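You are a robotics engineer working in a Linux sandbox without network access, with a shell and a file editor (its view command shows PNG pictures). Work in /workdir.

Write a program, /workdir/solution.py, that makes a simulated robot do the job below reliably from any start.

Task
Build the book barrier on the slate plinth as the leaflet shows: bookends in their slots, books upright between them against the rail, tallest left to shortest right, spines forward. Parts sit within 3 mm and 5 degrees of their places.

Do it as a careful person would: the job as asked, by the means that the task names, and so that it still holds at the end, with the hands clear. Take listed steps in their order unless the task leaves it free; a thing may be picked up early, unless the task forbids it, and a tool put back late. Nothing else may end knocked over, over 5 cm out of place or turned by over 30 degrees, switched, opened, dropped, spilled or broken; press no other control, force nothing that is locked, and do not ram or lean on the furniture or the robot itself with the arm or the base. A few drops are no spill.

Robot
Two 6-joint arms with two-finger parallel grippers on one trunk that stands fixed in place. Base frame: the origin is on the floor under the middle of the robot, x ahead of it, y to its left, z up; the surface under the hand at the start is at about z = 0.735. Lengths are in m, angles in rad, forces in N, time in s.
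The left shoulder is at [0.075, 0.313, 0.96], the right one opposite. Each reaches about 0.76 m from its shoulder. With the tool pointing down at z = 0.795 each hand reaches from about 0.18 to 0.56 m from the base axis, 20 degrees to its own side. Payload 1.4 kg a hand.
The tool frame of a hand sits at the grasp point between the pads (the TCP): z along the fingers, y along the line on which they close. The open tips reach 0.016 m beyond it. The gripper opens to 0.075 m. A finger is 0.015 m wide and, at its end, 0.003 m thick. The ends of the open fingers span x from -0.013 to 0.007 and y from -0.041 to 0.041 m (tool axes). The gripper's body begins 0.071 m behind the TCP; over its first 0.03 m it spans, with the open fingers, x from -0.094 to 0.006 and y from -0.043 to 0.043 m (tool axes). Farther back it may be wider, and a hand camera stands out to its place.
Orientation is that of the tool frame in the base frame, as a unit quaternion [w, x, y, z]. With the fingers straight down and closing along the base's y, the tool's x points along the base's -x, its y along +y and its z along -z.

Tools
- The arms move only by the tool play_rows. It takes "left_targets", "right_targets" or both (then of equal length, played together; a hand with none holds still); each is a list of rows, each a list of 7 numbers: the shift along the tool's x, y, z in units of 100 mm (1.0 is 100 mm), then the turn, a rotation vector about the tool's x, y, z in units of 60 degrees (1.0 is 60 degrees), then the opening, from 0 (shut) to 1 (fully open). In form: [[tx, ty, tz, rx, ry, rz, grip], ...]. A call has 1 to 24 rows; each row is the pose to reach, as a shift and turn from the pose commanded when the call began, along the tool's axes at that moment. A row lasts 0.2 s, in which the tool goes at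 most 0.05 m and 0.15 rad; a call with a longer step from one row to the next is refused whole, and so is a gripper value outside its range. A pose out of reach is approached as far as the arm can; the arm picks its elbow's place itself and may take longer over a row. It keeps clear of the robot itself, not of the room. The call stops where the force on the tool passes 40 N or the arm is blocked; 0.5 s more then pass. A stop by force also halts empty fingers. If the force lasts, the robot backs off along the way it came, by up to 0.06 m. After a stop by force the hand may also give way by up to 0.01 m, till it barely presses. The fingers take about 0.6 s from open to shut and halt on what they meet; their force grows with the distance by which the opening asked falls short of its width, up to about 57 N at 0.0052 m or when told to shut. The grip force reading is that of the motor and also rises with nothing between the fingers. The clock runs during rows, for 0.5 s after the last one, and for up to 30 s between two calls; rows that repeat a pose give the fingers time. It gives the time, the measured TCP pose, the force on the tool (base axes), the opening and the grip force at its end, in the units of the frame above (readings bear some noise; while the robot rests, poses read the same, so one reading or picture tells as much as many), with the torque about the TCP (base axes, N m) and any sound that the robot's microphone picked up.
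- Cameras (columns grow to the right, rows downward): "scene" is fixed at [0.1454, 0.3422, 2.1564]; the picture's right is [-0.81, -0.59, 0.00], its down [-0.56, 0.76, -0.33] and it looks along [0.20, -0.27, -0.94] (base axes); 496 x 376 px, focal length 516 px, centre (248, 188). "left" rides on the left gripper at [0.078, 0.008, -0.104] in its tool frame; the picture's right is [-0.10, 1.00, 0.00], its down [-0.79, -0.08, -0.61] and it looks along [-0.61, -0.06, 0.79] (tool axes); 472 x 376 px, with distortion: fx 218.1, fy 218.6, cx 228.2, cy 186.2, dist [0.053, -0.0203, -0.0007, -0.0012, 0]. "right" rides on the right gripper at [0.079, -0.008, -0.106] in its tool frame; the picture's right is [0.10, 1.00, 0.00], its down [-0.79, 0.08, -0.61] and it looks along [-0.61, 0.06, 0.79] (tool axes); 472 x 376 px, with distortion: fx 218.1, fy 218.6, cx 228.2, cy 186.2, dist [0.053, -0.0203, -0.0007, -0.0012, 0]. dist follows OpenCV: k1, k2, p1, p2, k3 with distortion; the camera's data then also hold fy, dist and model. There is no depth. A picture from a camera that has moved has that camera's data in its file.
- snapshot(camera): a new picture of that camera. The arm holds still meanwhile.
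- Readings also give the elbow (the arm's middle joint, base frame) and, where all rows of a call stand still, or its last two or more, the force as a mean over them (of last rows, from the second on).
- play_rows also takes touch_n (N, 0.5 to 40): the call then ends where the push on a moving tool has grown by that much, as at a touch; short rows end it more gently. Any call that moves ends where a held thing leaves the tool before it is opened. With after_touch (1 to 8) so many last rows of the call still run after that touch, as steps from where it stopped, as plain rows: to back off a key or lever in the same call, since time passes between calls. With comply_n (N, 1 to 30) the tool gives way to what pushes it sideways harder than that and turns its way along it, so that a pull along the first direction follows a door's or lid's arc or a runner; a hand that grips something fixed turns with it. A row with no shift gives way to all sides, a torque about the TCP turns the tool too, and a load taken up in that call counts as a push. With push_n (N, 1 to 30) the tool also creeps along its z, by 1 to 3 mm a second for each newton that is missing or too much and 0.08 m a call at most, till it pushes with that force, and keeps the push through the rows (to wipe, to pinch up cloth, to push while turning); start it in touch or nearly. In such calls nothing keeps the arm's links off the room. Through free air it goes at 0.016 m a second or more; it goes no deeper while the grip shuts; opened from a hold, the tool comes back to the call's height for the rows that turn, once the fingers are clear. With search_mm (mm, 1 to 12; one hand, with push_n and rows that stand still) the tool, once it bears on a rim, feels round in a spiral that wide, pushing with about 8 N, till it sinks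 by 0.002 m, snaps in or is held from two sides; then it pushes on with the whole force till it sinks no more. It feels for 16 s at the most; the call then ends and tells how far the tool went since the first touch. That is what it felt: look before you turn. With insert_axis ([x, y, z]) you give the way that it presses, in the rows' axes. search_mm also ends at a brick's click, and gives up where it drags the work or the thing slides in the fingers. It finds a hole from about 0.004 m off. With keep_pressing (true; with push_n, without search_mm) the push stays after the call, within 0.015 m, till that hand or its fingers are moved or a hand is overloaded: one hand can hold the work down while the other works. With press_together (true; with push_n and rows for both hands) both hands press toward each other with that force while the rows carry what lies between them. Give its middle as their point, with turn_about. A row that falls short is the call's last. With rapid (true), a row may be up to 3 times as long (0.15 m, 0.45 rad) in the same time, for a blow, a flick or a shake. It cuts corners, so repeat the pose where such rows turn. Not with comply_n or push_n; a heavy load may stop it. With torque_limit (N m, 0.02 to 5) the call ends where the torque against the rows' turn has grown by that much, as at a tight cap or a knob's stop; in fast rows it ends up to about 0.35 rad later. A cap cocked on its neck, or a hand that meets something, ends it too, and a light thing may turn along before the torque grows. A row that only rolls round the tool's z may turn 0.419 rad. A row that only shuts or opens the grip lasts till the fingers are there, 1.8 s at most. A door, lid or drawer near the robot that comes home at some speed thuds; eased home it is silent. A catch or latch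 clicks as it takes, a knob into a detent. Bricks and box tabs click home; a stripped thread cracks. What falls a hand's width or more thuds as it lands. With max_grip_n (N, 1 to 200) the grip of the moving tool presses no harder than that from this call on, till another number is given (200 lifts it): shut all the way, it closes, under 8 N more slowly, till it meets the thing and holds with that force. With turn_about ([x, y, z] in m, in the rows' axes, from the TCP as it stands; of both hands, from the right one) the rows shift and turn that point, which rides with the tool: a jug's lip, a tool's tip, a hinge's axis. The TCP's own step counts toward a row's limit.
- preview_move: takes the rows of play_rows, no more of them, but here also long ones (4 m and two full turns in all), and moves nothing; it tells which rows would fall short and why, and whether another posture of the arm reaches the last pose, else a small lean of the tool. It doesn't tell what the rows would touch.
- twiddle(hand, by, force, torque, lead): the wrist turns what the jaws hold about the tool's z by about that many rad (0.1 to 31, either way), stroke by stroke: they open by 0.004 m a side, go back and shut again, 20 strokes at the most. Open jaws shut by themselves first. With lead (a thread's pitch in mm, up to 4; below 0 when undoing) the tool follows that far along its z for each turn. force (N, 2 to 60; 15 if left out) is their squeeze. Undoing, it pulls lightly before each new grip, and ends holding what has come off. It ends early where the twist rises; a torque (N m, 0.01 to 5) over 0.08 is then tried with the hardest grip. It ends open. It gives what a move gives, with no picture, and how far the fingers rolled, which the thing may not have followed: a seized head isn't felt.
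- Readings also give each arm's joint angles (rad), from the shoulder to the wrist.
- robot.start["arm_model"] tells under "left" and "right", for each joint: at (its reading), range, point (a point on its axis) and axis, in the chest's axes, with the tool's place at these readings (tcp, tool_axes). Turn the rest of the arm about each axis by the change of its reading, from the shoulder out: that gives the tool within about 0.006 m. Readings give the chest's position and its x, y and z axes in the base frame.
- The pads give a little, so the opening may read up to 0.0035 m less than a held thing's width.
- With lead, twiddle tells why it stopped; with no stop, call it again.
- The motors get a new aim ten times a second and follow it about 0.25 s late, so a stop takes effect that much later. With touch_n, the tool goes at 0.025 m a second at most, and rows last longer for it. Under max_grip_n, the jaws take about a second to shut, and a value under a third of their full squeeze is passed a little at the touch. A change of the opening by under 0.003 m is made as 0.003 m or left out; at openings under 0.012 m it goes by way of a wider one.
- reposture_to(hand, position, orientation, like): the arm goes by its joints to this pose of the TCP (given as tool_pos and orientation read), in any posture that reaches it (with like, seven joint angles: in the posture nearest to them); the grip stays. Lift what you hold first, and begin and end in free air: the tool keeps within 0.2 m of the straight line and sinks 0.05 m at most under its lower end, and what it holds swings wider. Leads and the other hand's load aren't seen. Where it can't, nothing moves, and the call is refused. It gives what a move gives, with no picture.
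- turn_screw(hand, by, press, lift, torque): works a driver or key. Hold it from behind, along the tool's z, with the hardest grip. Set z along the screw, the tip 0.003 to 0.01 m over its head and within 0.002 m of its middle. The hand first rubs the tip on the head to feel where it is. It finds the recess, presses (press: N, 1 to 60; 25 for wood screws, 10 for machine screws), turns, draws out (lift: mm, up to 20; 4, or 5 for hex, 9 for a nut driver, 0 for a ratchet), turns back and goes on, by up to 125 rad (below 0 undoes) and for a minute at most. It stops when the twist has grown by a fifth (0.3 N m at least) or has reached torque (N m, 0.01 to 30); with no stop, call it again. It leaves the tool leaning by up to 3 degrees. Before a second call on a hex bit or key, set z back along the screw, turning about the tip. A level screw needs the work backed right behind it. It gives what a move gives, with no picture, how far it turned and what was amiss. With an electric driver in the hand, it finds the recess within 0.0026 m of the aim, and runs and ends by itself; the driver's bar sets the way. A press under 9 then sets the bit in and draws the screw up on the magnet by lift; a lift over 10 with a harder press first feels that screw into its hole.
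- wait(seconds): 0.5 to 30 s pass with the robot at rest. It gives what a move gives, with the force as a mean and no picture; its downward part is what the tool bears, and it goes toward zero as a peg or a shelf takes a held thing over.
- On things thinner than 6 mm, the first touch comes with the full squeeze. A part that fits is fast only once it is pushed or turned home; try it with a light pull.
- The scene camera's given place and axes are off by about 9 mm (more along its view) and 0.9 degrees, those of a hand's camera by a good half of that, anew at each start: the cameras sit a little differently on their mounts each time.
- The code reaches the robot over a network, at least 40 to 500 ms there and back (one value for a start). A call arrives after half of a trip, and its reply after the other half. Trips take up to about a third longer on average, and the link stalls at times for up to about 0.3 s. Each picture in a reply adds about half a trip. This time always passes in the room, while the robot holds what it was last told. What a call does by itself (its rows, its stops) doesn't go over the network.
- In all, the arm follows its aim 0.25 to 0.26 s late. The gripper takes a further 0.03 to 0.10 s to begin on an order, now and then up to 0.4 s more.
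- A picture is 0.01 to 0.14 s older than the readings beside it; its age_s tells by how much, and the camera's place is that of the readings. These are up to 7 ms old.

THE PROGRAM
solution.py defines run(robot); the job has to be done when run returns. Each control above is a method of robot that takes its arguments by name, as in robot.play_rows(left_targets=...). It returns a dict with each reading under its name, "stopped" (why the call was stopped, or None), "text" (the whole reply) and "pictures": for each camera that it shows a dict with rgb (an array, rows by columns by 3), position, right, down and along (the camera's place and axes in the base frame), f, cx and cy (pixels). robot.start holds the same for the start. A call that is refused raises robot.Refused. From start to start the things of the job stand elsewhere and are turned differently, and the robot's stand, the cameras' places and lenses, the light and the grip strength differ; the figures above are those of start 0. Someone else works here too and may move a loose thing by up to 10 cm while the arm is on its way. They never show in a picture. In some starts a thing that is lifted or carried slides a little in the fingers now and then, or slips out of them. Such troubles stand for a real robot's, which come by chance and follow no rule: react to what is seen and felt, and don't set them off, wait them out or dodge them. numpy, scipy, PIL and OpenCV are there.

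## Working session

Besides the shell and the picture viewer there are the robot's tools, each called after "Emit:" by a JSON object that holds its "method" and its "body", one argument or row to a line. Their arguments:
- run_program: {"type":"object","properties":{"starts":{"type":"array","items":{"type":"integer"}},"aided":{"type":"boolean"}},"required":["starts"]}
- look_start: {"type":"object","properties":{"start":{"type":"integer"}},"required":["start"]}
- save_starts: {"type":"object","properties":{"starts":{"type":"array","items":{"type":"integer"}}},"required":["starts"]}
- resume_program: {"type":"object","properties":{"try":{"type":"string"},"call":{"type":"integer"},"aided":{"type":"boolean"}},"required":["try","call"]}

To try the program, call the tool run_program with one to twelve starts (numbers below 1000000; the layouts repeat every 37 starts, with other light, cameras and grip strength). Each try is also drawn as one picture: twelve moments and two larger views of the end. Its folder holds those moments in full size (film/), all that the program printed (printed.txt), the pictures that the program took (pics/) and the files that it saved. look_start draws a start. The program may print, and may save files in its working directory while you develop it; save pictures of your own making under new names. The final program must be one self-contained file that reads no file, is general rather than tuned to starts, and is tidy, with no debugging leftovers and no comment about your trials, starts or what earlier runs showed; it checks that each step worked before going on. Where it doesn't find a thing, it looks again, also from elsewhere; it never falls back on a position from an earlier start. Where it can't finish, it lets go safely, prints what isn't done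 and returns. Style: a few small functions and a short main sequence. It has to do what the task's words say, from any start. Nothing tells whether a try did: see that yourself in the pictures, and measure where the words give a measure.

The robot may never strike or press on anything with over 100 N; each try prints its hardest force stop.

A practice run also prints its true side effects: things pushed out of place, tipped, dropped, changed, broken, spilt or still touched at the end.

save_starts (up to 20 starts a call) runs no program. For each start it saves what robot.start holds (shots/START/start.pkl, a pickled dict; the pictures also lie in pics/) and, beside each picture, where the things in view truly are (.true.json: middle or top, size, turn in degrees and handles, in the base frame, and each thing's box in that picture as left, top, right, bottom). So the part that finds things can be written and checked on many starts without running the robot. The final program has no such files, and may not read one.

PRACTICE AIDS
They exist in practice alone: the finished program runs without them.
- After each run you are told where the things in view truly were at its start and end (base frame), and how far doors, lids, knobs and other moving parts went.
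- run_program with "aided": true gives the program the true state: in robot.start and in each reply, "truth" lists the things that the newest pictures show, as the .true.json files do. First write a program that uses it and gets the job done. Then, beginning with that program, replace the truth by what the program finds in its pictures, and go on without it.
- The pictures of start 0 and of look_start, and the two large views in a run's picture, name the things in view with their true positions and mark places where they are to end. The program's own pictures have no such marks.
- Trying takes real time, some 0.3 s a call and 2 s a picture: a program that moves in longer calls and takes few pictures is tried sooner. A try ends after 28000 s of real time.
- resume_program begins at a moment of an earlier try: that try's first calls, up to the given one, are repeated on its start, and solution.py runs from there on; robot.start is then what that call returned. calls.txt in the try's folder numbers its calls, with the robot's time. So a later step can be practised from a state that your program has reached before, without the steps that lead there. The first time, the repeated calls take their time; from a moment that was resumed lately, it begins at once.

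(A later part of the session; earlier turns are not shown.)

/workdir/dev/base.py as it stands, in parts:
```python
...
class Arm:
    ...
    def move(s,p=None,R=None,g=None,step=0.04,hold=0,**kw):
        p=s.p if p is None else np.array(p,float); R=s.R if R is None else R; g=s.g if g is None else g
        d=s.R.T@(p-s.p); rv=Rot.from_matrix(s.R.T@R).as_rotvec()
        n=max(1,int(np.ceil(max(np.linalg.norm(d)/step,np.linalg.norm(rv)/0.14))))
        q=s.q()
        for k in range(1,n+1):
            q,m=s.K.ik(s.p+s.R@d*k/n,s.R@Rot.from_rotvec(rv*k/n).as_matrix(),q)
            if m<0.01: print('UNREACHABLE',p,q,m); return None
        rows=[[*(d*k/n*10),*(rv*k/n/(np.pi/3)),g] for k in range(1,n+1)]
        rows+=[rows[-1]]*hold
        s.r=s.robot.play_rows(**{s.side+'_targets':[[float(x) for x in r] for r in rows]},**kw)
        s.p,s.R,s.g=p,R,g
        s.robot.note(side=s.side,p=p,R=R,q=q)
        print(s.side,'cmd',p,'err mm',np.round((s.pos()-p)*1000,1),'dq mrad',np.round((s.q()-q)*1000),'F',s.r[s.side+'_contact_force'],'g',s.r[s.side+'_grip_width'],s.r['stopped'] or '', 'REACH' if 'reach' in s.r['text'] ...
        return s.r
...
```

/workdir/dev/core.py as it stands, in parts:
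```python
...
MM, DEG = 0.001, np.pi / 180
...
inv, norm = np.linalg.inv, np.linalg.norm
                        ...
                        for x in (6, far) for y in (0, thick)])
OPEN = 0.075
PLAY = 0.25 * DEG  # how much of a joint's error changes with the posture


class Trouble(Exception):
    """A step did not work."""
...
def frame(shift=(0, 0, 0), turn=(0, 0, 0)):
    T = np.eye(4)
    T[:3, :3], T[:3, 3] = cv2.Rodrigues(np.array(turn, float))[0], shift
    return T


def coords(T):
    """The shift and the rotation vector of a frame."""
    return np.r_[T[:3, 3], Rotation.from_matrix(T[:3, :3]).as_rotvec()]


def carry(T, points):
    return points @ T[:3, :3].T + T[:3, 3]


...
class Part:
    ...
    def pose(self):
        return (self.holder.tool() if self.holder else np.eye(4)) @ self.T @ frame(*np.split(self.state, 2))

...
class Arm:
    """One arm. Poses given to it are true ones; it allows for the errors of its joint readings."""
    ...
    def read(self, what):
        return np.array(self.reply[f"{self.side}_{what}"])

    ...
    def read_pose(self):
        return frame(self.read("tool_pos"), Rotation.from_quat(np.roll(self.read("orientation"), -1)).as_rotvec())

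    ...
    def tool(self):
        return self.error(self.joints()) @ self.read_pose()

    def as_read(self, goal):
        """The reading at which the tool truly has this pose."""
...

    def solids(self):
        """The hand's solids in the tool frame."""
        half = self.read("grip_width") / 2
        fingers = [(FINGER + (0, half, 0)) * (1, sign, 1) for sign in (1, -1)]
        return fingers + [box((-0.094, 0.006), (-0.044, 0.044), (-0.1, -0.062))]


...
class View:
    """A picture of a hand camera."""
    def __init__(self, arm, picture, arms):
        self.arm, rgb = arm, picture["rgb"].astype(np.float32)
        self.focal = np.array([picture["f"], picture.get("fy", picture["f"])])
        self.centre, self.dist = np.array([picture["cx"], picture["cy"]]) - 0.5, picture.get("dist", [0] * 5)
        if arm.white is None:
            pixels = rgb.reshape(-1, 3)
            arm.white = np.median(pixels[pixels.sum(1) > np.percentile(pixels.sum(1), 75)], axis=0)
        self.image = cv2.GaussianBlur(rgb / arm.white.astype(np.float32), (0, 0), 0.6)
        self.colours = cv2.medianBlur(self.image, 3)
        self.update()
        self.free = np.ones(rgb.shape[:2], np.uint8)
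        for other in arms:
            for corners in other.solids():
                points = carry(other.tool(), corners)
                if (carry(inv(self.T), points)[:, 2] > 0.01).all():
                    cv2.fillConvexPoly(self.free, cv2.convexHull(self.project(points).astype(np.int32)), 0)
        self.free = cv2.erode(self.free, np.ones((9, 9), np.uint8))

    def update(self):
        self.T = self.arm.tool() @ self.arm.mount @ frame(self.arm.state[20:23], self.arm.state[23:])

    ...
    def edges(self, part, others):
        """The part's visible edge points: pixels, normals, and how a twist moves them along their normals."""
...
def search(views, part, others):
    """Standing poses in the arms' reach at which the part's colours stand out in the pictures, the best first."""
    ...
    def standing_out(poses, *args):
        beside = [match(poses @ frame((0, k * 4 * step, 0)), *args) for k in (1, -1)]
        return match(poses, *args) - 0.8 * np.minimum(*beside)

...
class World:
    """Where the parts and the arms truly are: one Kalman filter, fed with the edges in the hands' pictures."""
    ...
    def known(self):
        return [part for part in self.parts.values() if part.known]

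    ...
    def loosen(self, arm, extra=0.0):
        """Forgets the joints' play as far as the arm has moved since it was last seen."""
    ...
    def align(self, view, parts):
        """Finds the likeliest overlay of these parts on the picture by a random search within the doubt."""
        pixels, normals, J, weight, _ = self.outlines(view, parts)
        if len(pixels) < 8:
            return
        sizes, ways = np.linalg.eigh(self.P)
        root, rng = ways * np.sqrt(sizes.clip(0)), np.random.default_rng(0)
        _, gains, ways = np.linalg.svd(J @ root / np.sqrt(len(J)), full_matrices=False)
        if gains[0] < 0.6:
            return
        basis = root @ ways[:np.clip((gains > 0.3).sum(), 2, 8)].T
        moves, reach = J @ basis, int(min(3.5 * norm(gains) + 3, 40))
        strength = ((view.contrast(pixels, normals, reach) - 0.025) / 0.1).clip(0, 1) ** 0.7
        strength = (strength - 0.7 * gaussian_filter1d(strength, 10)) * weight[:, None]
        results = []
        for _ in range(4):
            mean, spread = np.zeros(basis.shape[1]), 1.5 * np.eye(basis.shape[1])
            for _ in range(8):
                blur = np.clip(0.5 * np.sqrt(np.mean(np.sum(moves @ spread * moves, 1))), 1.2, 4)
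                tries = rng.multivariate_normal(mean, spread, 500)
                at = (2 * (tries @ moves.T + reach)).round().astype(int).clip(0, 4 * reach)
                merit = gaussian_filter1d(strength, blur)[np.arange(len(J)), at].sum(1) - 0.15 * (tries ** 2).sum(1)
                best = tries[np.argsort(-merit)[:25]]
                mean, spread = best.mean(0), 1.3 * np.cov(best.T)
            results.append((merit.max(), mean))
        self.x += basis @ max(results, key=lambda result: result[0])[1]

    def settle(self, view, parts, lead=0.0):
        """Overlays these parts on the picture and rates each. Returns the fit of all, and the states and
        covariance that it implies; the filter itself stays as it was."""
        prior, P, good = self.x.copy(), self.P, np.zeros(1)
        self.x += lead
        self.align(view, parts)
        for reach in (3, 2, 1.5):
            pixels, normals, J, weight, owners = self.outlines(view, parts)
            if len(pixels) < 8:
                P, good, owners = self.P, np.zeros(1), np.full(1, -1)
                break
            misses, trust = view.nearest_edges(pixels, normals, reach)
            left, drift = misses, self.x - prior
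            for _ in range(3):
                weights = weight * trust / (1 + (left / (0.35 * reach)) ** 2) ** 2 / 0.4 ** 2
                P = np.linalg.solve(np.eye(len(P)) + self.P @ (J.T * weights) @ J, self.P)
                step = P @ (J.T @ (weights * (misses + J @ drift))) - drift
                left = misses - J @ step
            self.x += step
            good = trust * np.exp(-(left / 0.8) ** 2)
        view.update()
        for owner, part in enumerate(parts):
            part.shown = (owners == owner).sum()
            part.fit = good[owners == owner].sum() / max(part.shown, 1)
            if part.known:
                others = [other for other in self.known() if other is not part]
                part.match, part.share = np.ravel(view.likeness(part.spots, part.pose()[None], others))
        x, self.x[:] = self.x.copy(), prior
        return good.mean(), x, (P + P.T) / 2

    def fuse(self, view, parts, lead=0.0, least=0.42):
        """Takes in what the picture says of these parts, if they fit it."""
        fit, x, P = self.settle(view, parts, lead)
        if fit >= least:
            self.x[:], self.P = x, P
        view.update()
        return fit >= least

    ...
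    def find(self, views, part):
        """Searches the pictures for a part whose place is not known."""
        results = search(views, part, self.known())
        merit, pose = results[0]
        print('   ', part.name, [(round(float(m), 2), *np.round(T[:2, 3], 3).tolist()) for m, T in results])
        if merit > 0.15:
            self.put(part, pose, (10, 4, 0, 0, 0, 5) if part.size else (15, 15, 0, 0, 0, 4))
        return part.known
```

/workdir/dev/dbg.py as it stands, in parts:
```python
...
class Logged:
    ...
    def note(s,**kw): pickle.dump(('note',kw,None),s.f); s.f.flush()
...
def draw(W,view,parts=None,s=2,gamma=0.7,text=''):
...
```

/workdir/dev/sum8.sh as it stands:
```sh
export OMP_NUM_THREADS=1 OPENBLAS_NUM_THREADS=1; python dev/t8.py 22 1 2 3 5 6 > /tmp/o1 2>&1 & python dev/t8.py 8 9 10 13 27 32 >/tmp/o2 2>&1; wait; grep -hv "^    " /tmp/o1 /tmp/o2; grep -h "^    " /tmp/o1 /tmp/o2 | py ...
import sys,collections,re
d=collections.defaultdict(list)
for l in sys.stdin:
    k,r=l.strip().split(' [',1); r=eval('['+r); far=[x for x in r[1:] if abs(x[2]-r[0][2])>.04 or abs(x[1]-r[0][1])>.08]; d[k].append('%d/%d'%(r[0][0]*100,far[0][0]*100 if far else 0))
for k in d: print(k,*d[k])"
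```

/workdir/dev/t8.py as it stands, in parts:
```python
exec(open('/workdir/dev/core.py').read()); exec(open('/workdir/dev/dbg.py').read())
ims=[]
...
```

```bash
cd /workdir; python - <<'E'
s=open('dev/core.py').read()
def rep(a,b,new):
    global s
    i=s.index(a); j=s.index(b,i) if b else len(s); s=s[:i]+new+s[j:]
s=s.replace("frame((0, k * 4 * step, 0))","frame((0, k * max(0.04, np.ptp(part.edges[:, 1])), 0))")
s=s.replace("        self.align(view, parts)\n        for reach","        if self.align(view, parts) > 4:\n            self.align(view, parts)\n        for reach")
s=s.replace('''        if len(pixels) < 8:
            return
        sizes''','''        if len(pixels) < 8:
            return 0
        sizes''').replace("        if gains[0] < 0.6:\n            return\n","        if gains[0] < 0.6:\n            return 0\n")
s=s.replace("        self.x += basis @ max(results, key=lambda result: result[0])[1]\n","        self.x += basis @ max(results, key=lambda result: result[0])[1]\n        return gains[0]\n")
rep("    def solids(self):","    def solids(self):",'''    def move(self, goal=None, opening=None, pace=0.04, **options):
        """One straight move to a true pose. Returns why it was stopped, if it was."""
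        self.opening = self.opening if opening is None else opening
        way = np.zeros(6) if goal is None else coords(inv(self.read_pose()) @ self.as_read(goal))
        count = int(np.clip(np.ceil(max(norm(way[:3]) / pace, norm(way[3:]) / 0.13)), 1, 23))
        rows = [[*(10 * step[:3]).tolist(), *(step[3:] / (60 * DEG)).tolist(), min(1.0, float(self.opening / OPEN))]
                for step in np.linspace(0 * way, way, count + 1)[1:]]
        self.reply = self.robot.play_rows(**{f"{self.side}_targets": rows + rows[-1:]}, **options)
        if "out of reach" in self.reply["text"] or "would meet" in self.reply["text"]:
            raise Trouble(f"the {self.side} arm can't get there: " + self.reply["text"][:300])
        return self.reply["stopped"]

    def go(self, goal, within=4 * MM, opening=None, pace=0.04):
        """Moves through free air, and again as long as the soft joints leave the tool short of the goal."""
        for _ in range(5):
            if stopped := self.move(goal, opening, pace):
                raise Trouble(f"the {self.side} arm was stopped: {stopped}")
            if gap(self.tool(), goal) < within:
                return

''')
rep("def carry(","def carry(",'''def gap(T, other):
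    """How far two poses lie apart, a degree counting as a millimetre."""
    return norm(coords(inv(T) @ other) * np.repeat([1, MM / DEG], 3))


def hand(position, pitch, yaw=0):
    """A tool pose: fingers down and closing along y, then pitched forward and turned left by so many degrees."""
    return frame(position, (0, 0, yaw * DEG)) @ frame(turn=(0, np.pi - pitch * DEG, 0))


''')
s+='''
    def snapshot(self, arm):
        for each in self.arms.values():
            self.loosen(each)
        view = View(arm, self.robot.snapshot(camera=arm.side)["pictures"][arm.side], self.arms.values())
        if arm.read("grip_width") > OPEN - 0.3 * MM:
            self.fuse(view, [arm.outline], least=0.6)
            view.cover(self.arms.values())
        return view

    def look(self, arm):
        """Takes a picture with this hand and brings all that shows in it up to date."""
        view = self.snapshot(arm)
        landmarks = [part for part in self.known() if part.sure]
        view.placed = self.fuse(view, landmarks)
        for part in self.known():
            if part not in landmarks and len(view.edges(part, self.known())[0]) >= 20:
                part.sure = self.fuse(view, [part])
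        return view
'''
s=s.replace('''        self.update()
        self.free = np.ones(rgb.shape[:2], np.uint8)
''','''        self.cover(arms)

    def cover(self, arms):
        """Marks the pixels that the hands leave free."""
        self.update()
        self.free = np.ones(self.image.shape[:2], np.uint8)
''')
s=s.replace("        print('   ', part.name, [(round","        if VERBOSE: print('   ', part.name, [(round").replace("OPEN = 0.075\n","OPEN = 0.075\nVERBOSE = True\n")
open('dev/core.py','w').write(s)
E
bash dev/sum8.sh | grep -v missing | head -13
cat >> dev/dbg.py <<'E'
LOG=None
def say(*a):
    global LOG
    if LOG is None: LOG=open('notes.txt','w')
    print(*a,file=LOG); LOG.flush()
def mmdeg(T): return np.round(coords(T)*np.repeat([1000,1/DEG],3),1)
def instrument():
    look0=World.look; move0=Arm.move; count=[0]
    def look(self,arm,*a,**k):
        v=look0(self,arm,*a,**k); n=self.robot.n
        cv2.imwrite(f'v{n:03d}.jpg',draw(self,v,text=f'{n} {arm.side}'),[1,88])
        say(f'#{n} look {arm.side} placed={v.placed}',' '.join(f'{p.name[:3]}{p.name[-1]}:{p.shown}/{p.fit:.2f}/{getattr(p,"match",0):.2f}'+('' if p.sure else '?') for p in self.known() if p.shown>8 and len(v.edges(p,self.known())[0])>8))
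        self.robot.note(n=n,x=self.x.copy(),P=self.P.astype(np.float32),parts={p.name:(p.T,p.holder and p.holder.side,p.known,p.sure) for p in self.parts.values()},white=arm.white)
        return v
    def move(self,goal=None,*a,**k):
        r=move0(self,goal,*a,**k); T=self.tool()
        e='' if goal is None else f'err {np.round((T[:3,3]-goal[:3,3])*1000,1)} {np.round(coords(T@inv(goal))[3:]/DEG,1)}'
        say(f'#{self.robot.n} move {self.side[0]} at {np.round(T[:3,3]*1000,1)}',e,'F',self.read('contact_force'),'g',self.read('grip_width'),self.read('gripper_force'),r or '',*[l for l in self.reply['text'].splitlines() if 'sound' in l.lower() or 'heard' in l.lower()])
        return r
    World.look=look; Arm.move=move
E
cat > solution.py <<'E'
exec(open('/workdir/dev/core.py').read()); exec(open('/workdir/dev/dbg.py').read())
VERBOSE=False
def run(robot):
    robot=Logged(robot); instrument(); W=World(robot); L,R=W.arms.values()
    R.go(hand((0.42,-0.08,1.08),45),opening=0.04)
    for p,pi,yaw in (((0.42,0.14,1.10),50,-75),((0.36,0.12,1.12),45,-50)):
        try: L.go(hand(p,pi,yaw),opening=0.01); W.snapshot(L)
        except Trouble as e: say(e)
    L.go(hand((0.36,0.36,1.05),45))
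    for a,ys in ((R,(0.16,0.08,0,-0.08,-0.19)),(L,(-0.06,0.02,0.13,0.22))):
        for y in ys:
            line=f'{a.side} y={y}:'
            for pitch in (45,50,55):
                for z in (0.81,0.83,0.85,0.87):
                    xs=np.arange(0.37,0.265,-0.005); goals=[hand((0.37,y,1.05),pitch)]+[hand((x,y,z),pitch) for x in xs]
                    rows=[(coords(inv(a.read_pose())@g)*np.repeat([10,1/(60*DEG)],3)).tolist()+[0.5] for g in goals]
                    t=robot.robot.preview_move(**{a.side+'_targets':rows})['text']
                    import re; m=re.search(r'row (\d+)',t)
                    line+=' '+(f'{int(round(([0.375]+list(xs))[int(m.group(1))-1]*1000))}' if m and 'short' in t else 'ok')
                    if y==0.16 and z==0.81 and pitch==50: say(t[:500])
                line+=' |'
            say(line)
        a.go(hand((0.36,a.sign*0.36,1.05),45))
E
```

```text
22: 0.85 0.82 0.83 0.83 0.83 0.86 0.84 0.77 0.69 0.66 2 19
1: 0.92 0.91 0.89 0.89 0.79 0.91 0.91 0.87 0.82 0.74 1 19
2: 0.92 0.94 0.92 0.86 0.70 0.91 0.90 0.87 0.80 0.67 1 20
3: 0.92 0.91 0.91 0.87 0.84 0.90 0.87 0.79 0.70 0.57 1 21
5: 0.91 0.89 0.91 0.88 0.84 0.90 0.87 0.74 0.69 0.55 2 28
6: 0.94 0.93 0.93 0.92 0.86 0.93 0.93 0.82 0.57 0.52 2 29
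8: 0.89 0.87 0.87 0.87 0.81 0.91 0.89 0.81 0.70 0.61 1 19
9: 0.92 0.90 0.86 0.86 0.76 0.90 0.85 0.82 0.80 0.69 1 22
10: 0.92 0.92 0.90 0.83 0.72 0.86 0.88 0.84 0.82 0.69 1 19
13: 0.92 0.91 0.92 0.87 0.83 0.87 0.82 0.77 0.78 0.68 1 23
27: 0.91 0.91 0.92 0.90 0.86 0.93 0.89 0.87 0.78 0.71 2 26
32: 0.91 0.87 0.89 0.89 0.91 0.94 0.92 0.85 0.69 0.70 2 27
plinth 56/55 61/46 63/52 56/48 63/61 61/43 61/42 50/37 56/44 55/38 47/38 56/51
```

Emit:
{"method": "run_program", "body": {
  "starts": [0]
}}

```text
start 0: the program ran to its end; ended at 21 s after 117 calls; force stops 0; side effects: none; picture: runs/009_start0/film.png
truly, at the start (base frame, m): granite bookend middle [0.6, 0.284, 0.826], turned -90.0 degrees; granite bookend middle [0.6, -0.256, 0.826], turned -90.0 degrees; black pocket book middle [0.437, -0.249, 0.837], turned -90.0 degrees; white pocket book middle [0.437, 0.338, 0.833], turned -90.0 degrees; green pocket book middle [0.437, -0.371, 0.829], turned -90.0 degrees; yellow pocket book middle [0.437, 0.216, 0.825], turned -90.0 degrees; blue pocket book middle [0.425, 0.399, 0.821], turned -90.0 degrees; pink pocket book middle [0.425, -0.31, 0.817], turned -90.0 degrees; brown pocket book middle [0.425, 0.277, 0.813], turned -90.0 degrees; orange pocket book middle [0.425, -0.188, 0.809], turned -90.0 degrees
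truly, at the end (base frame, m): granite bookend middle [0.6, 0.284, 0.826], turned -90.0 degrees; granite bookend middle [0.6, -0.256, 0.826], turned -90.0 degrees; black pocket book middle [0.437, -0.249, 0.837], turned -90.0 degrees; white pocket book middle [0.437, 0.338, 0.833], turned -90.0 degrees; green pocket book middle [0.437, -0.371, 0.829], turned -90.0 degrees; yellow pocket book middle [0.437, 0.216, 0.825], turned -90.0 degrees; blue pocket book middle [0.425, 0.399, 0.821], turned -90.0 degrees; pink pocket book middle [0.425, -0.31, 0.817], turned -90.0 degrees; brown pocket book middle [0.425, 0.277, 0.813], turned -90.0 degrees; orange pocket book middle [0.425, -0.188, 0.809], turned -90.0 degrees; slate plinth middle [0.43, 0.014, 0.77], turned -90.0 degrees
```

```bash
cd /workdir && cat runs/009_start0/notes.txt && ls runs/009_start0 runs/009_start0/pics && cat solution.py && wc -l dev/*.py
```

```text
#1 move r at [ 418.3  -84.4 1080.3] err [-1.7 -4.4  0.3] [-0.2  0.3  0.3] F [ 0.1 -0.9 -0.8] g 0.0399 0.1 
#2 move r at [ 420.6  -78.7 1079.8] err [ 0.6  1.3 -0.2] [ 0.  -0.  -0.1] F [-1.  -1.  -1.9] g 0.0399 0.0 
#3 move l at [ 419.3  142.2 1101.2] err [-0.7  2.2  1.2] [0.3 0.1 0.7] F [-2.4 -0.9 -2.2] g 0.0105 0.1 
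#5 move l at [ 360.9  119.9 1119. ] err [ 0.9 -0.1 -1. ] [-0.3  0.3 -0.5] F [ 0.7  0.1 -0.4] g 0.0105 0.1 
#7 move l at [ 360.8  357.  1048.4] err [ 0.8 -3.  -1.6] [ 0.2 -0.3 -0.5] F [ 1.8 -0.4  1.1] g 0.0105 0.1 
right hand would fall short: row 1, 13, 14, 15, 16, 17, 18, 19, 20, 21, 22 (row 1: joint 4 at its end (1 is at the shoulder); short by 0.045 m and 0.017 rad; no clear posture reaches the last pose from here; it does with the tool turned by [0.0, 0.524, 0.0] rad about the base axes)
right y=0.16: 375 375 375 375 | 375 375 375 375 | 375 375 375 375 |
right y=0.08: 315 315 ok ok | 315 315 315 ok | 315 315 315 315 |
right y=0: 315 315 ok ok | 315 315 315 ok | 315 315 315 315 |
right y=-0.08: 315 315 ok ok | 315 315 315 ok | 315 315 315 315 |
right y=-0.19: 315 315 ok ok | 315 315 315 ok | 315 315 315 315 |
#8 move r at [ 360.4 -357.8 1048.2] err [ 0.4  2.2 -1.8] [ 0.  -0.2 -0.4] F [0.2 0.8 0.3] g 0.0399 0.1 
left y=-0.06: 315 315 ok ok | 315 315 315 ok | 320 320 315 295 |
left y=0.02: 315 315 ok ok | 315 315 315 ok | 320 320 315 315 |
left y=0.13: 315 315 ok ok | 315 315 315 ok | 320 320 320 315 |
left y=0.22: 315 315 ok ok | 315 315 315 ok | 320 320 320 315 |
#9 move l at [ 359.5  359.8 1048.4] err [-0.5 -0.2 -1.6] [-0.1  0.3  0.2] F [-0.7 -1.  -0.5] g 0.0105 0.1 
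runs/009_start0:
calls.txt
film
film.png
log.pkl
notes.txt
pics
printed.txt
solution.py

runs/009_start0/pics:
000_left.json
000_left.png
000_right.json
000_right.png
000_scene.json
000_scene.png
005_left.json
005_left.png
007_left.json
007_left.png
exec(open('/workdir/dev/core.py').read()); exec(open('/workdir/dev/dbg.py').read())
VERBOSE=False
def run(robot):
    robot=Logged(robot); instrument(); W=World(robot); L,R=W.arms.values()
    R.go(hand((0.42,-0.08,1.08),45),opening=0.04)
    for p,pi,yaw in (((0.42,0.14,1.10),50,-75),((0.36,0.12,1.12),45,-50)):
        try: L.go(hand(p,pi,yaw),opening=0.01); W.snapshot(L)
        except Trouble as e: say(e)
    L.go(hand((0.36,0.36,1.05),45))
    for a,ys in ((R,(0.16,0.08,0,-0.08,-0.19)),(L,(-0.06,0.02,0.13,0.22))):
        for y in ys:
            line=f'{a.side} y={y}:'
            for pitch in (45,50,55):
                for z in (0.81,0.83,0.85,0.87):
                    xs=np.arange(0.37,0.265,-0.005); goals=[hand((0.37,y,1.05),pitch)]+[hand((x,y,z),pitch) for x in xs]
                    rows=[(coords(inv(a.read_pose())@g)*np.repeat([10,1/(60*DEG)],3)).tolist()+[0.5] for g in goals]
                    t=robot.robot.preview_move(**{a.side+'_targets':rows})['text']
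                    import re; m=re.search(r'row (\d+)',t)
                    line+=' '+(f'{int(round(([0.375]+list(xs))[int(m.group(1))-1]*1000))}' if m and 'short' in t else 'ok')
                    if y==0.16 and z==0.81 and pitch==50: say(t[:500])
                line+=' |'
            say(line)
        a.go(hand((0.36,a.sign*0.36,1.05),45))
   43 dev/ba.py
   48 dev/base.py
  562 dev/core.py
   69 dev/dbg.py
   15 dev/e1.py
  101 dev/fing.py
   87 dev/fing2.py
   91 dev/fing3.py
   29 dev/kin.py
   12 dev/mm.py
   11 dev/mont.py
   13 dev/overview.py
   11 dev/t1.py
   14 dev/t2.py
   34 dev/t3.py
   26 dev/t4.py
   17 dev/t5.py
   41 dev/t6.py
   34 dev/t7.py
   20 dev/t8.py
   30 dev/t9.py
   34 dev/vis0.py
  123 dev/vis1.py
 1465 total
```

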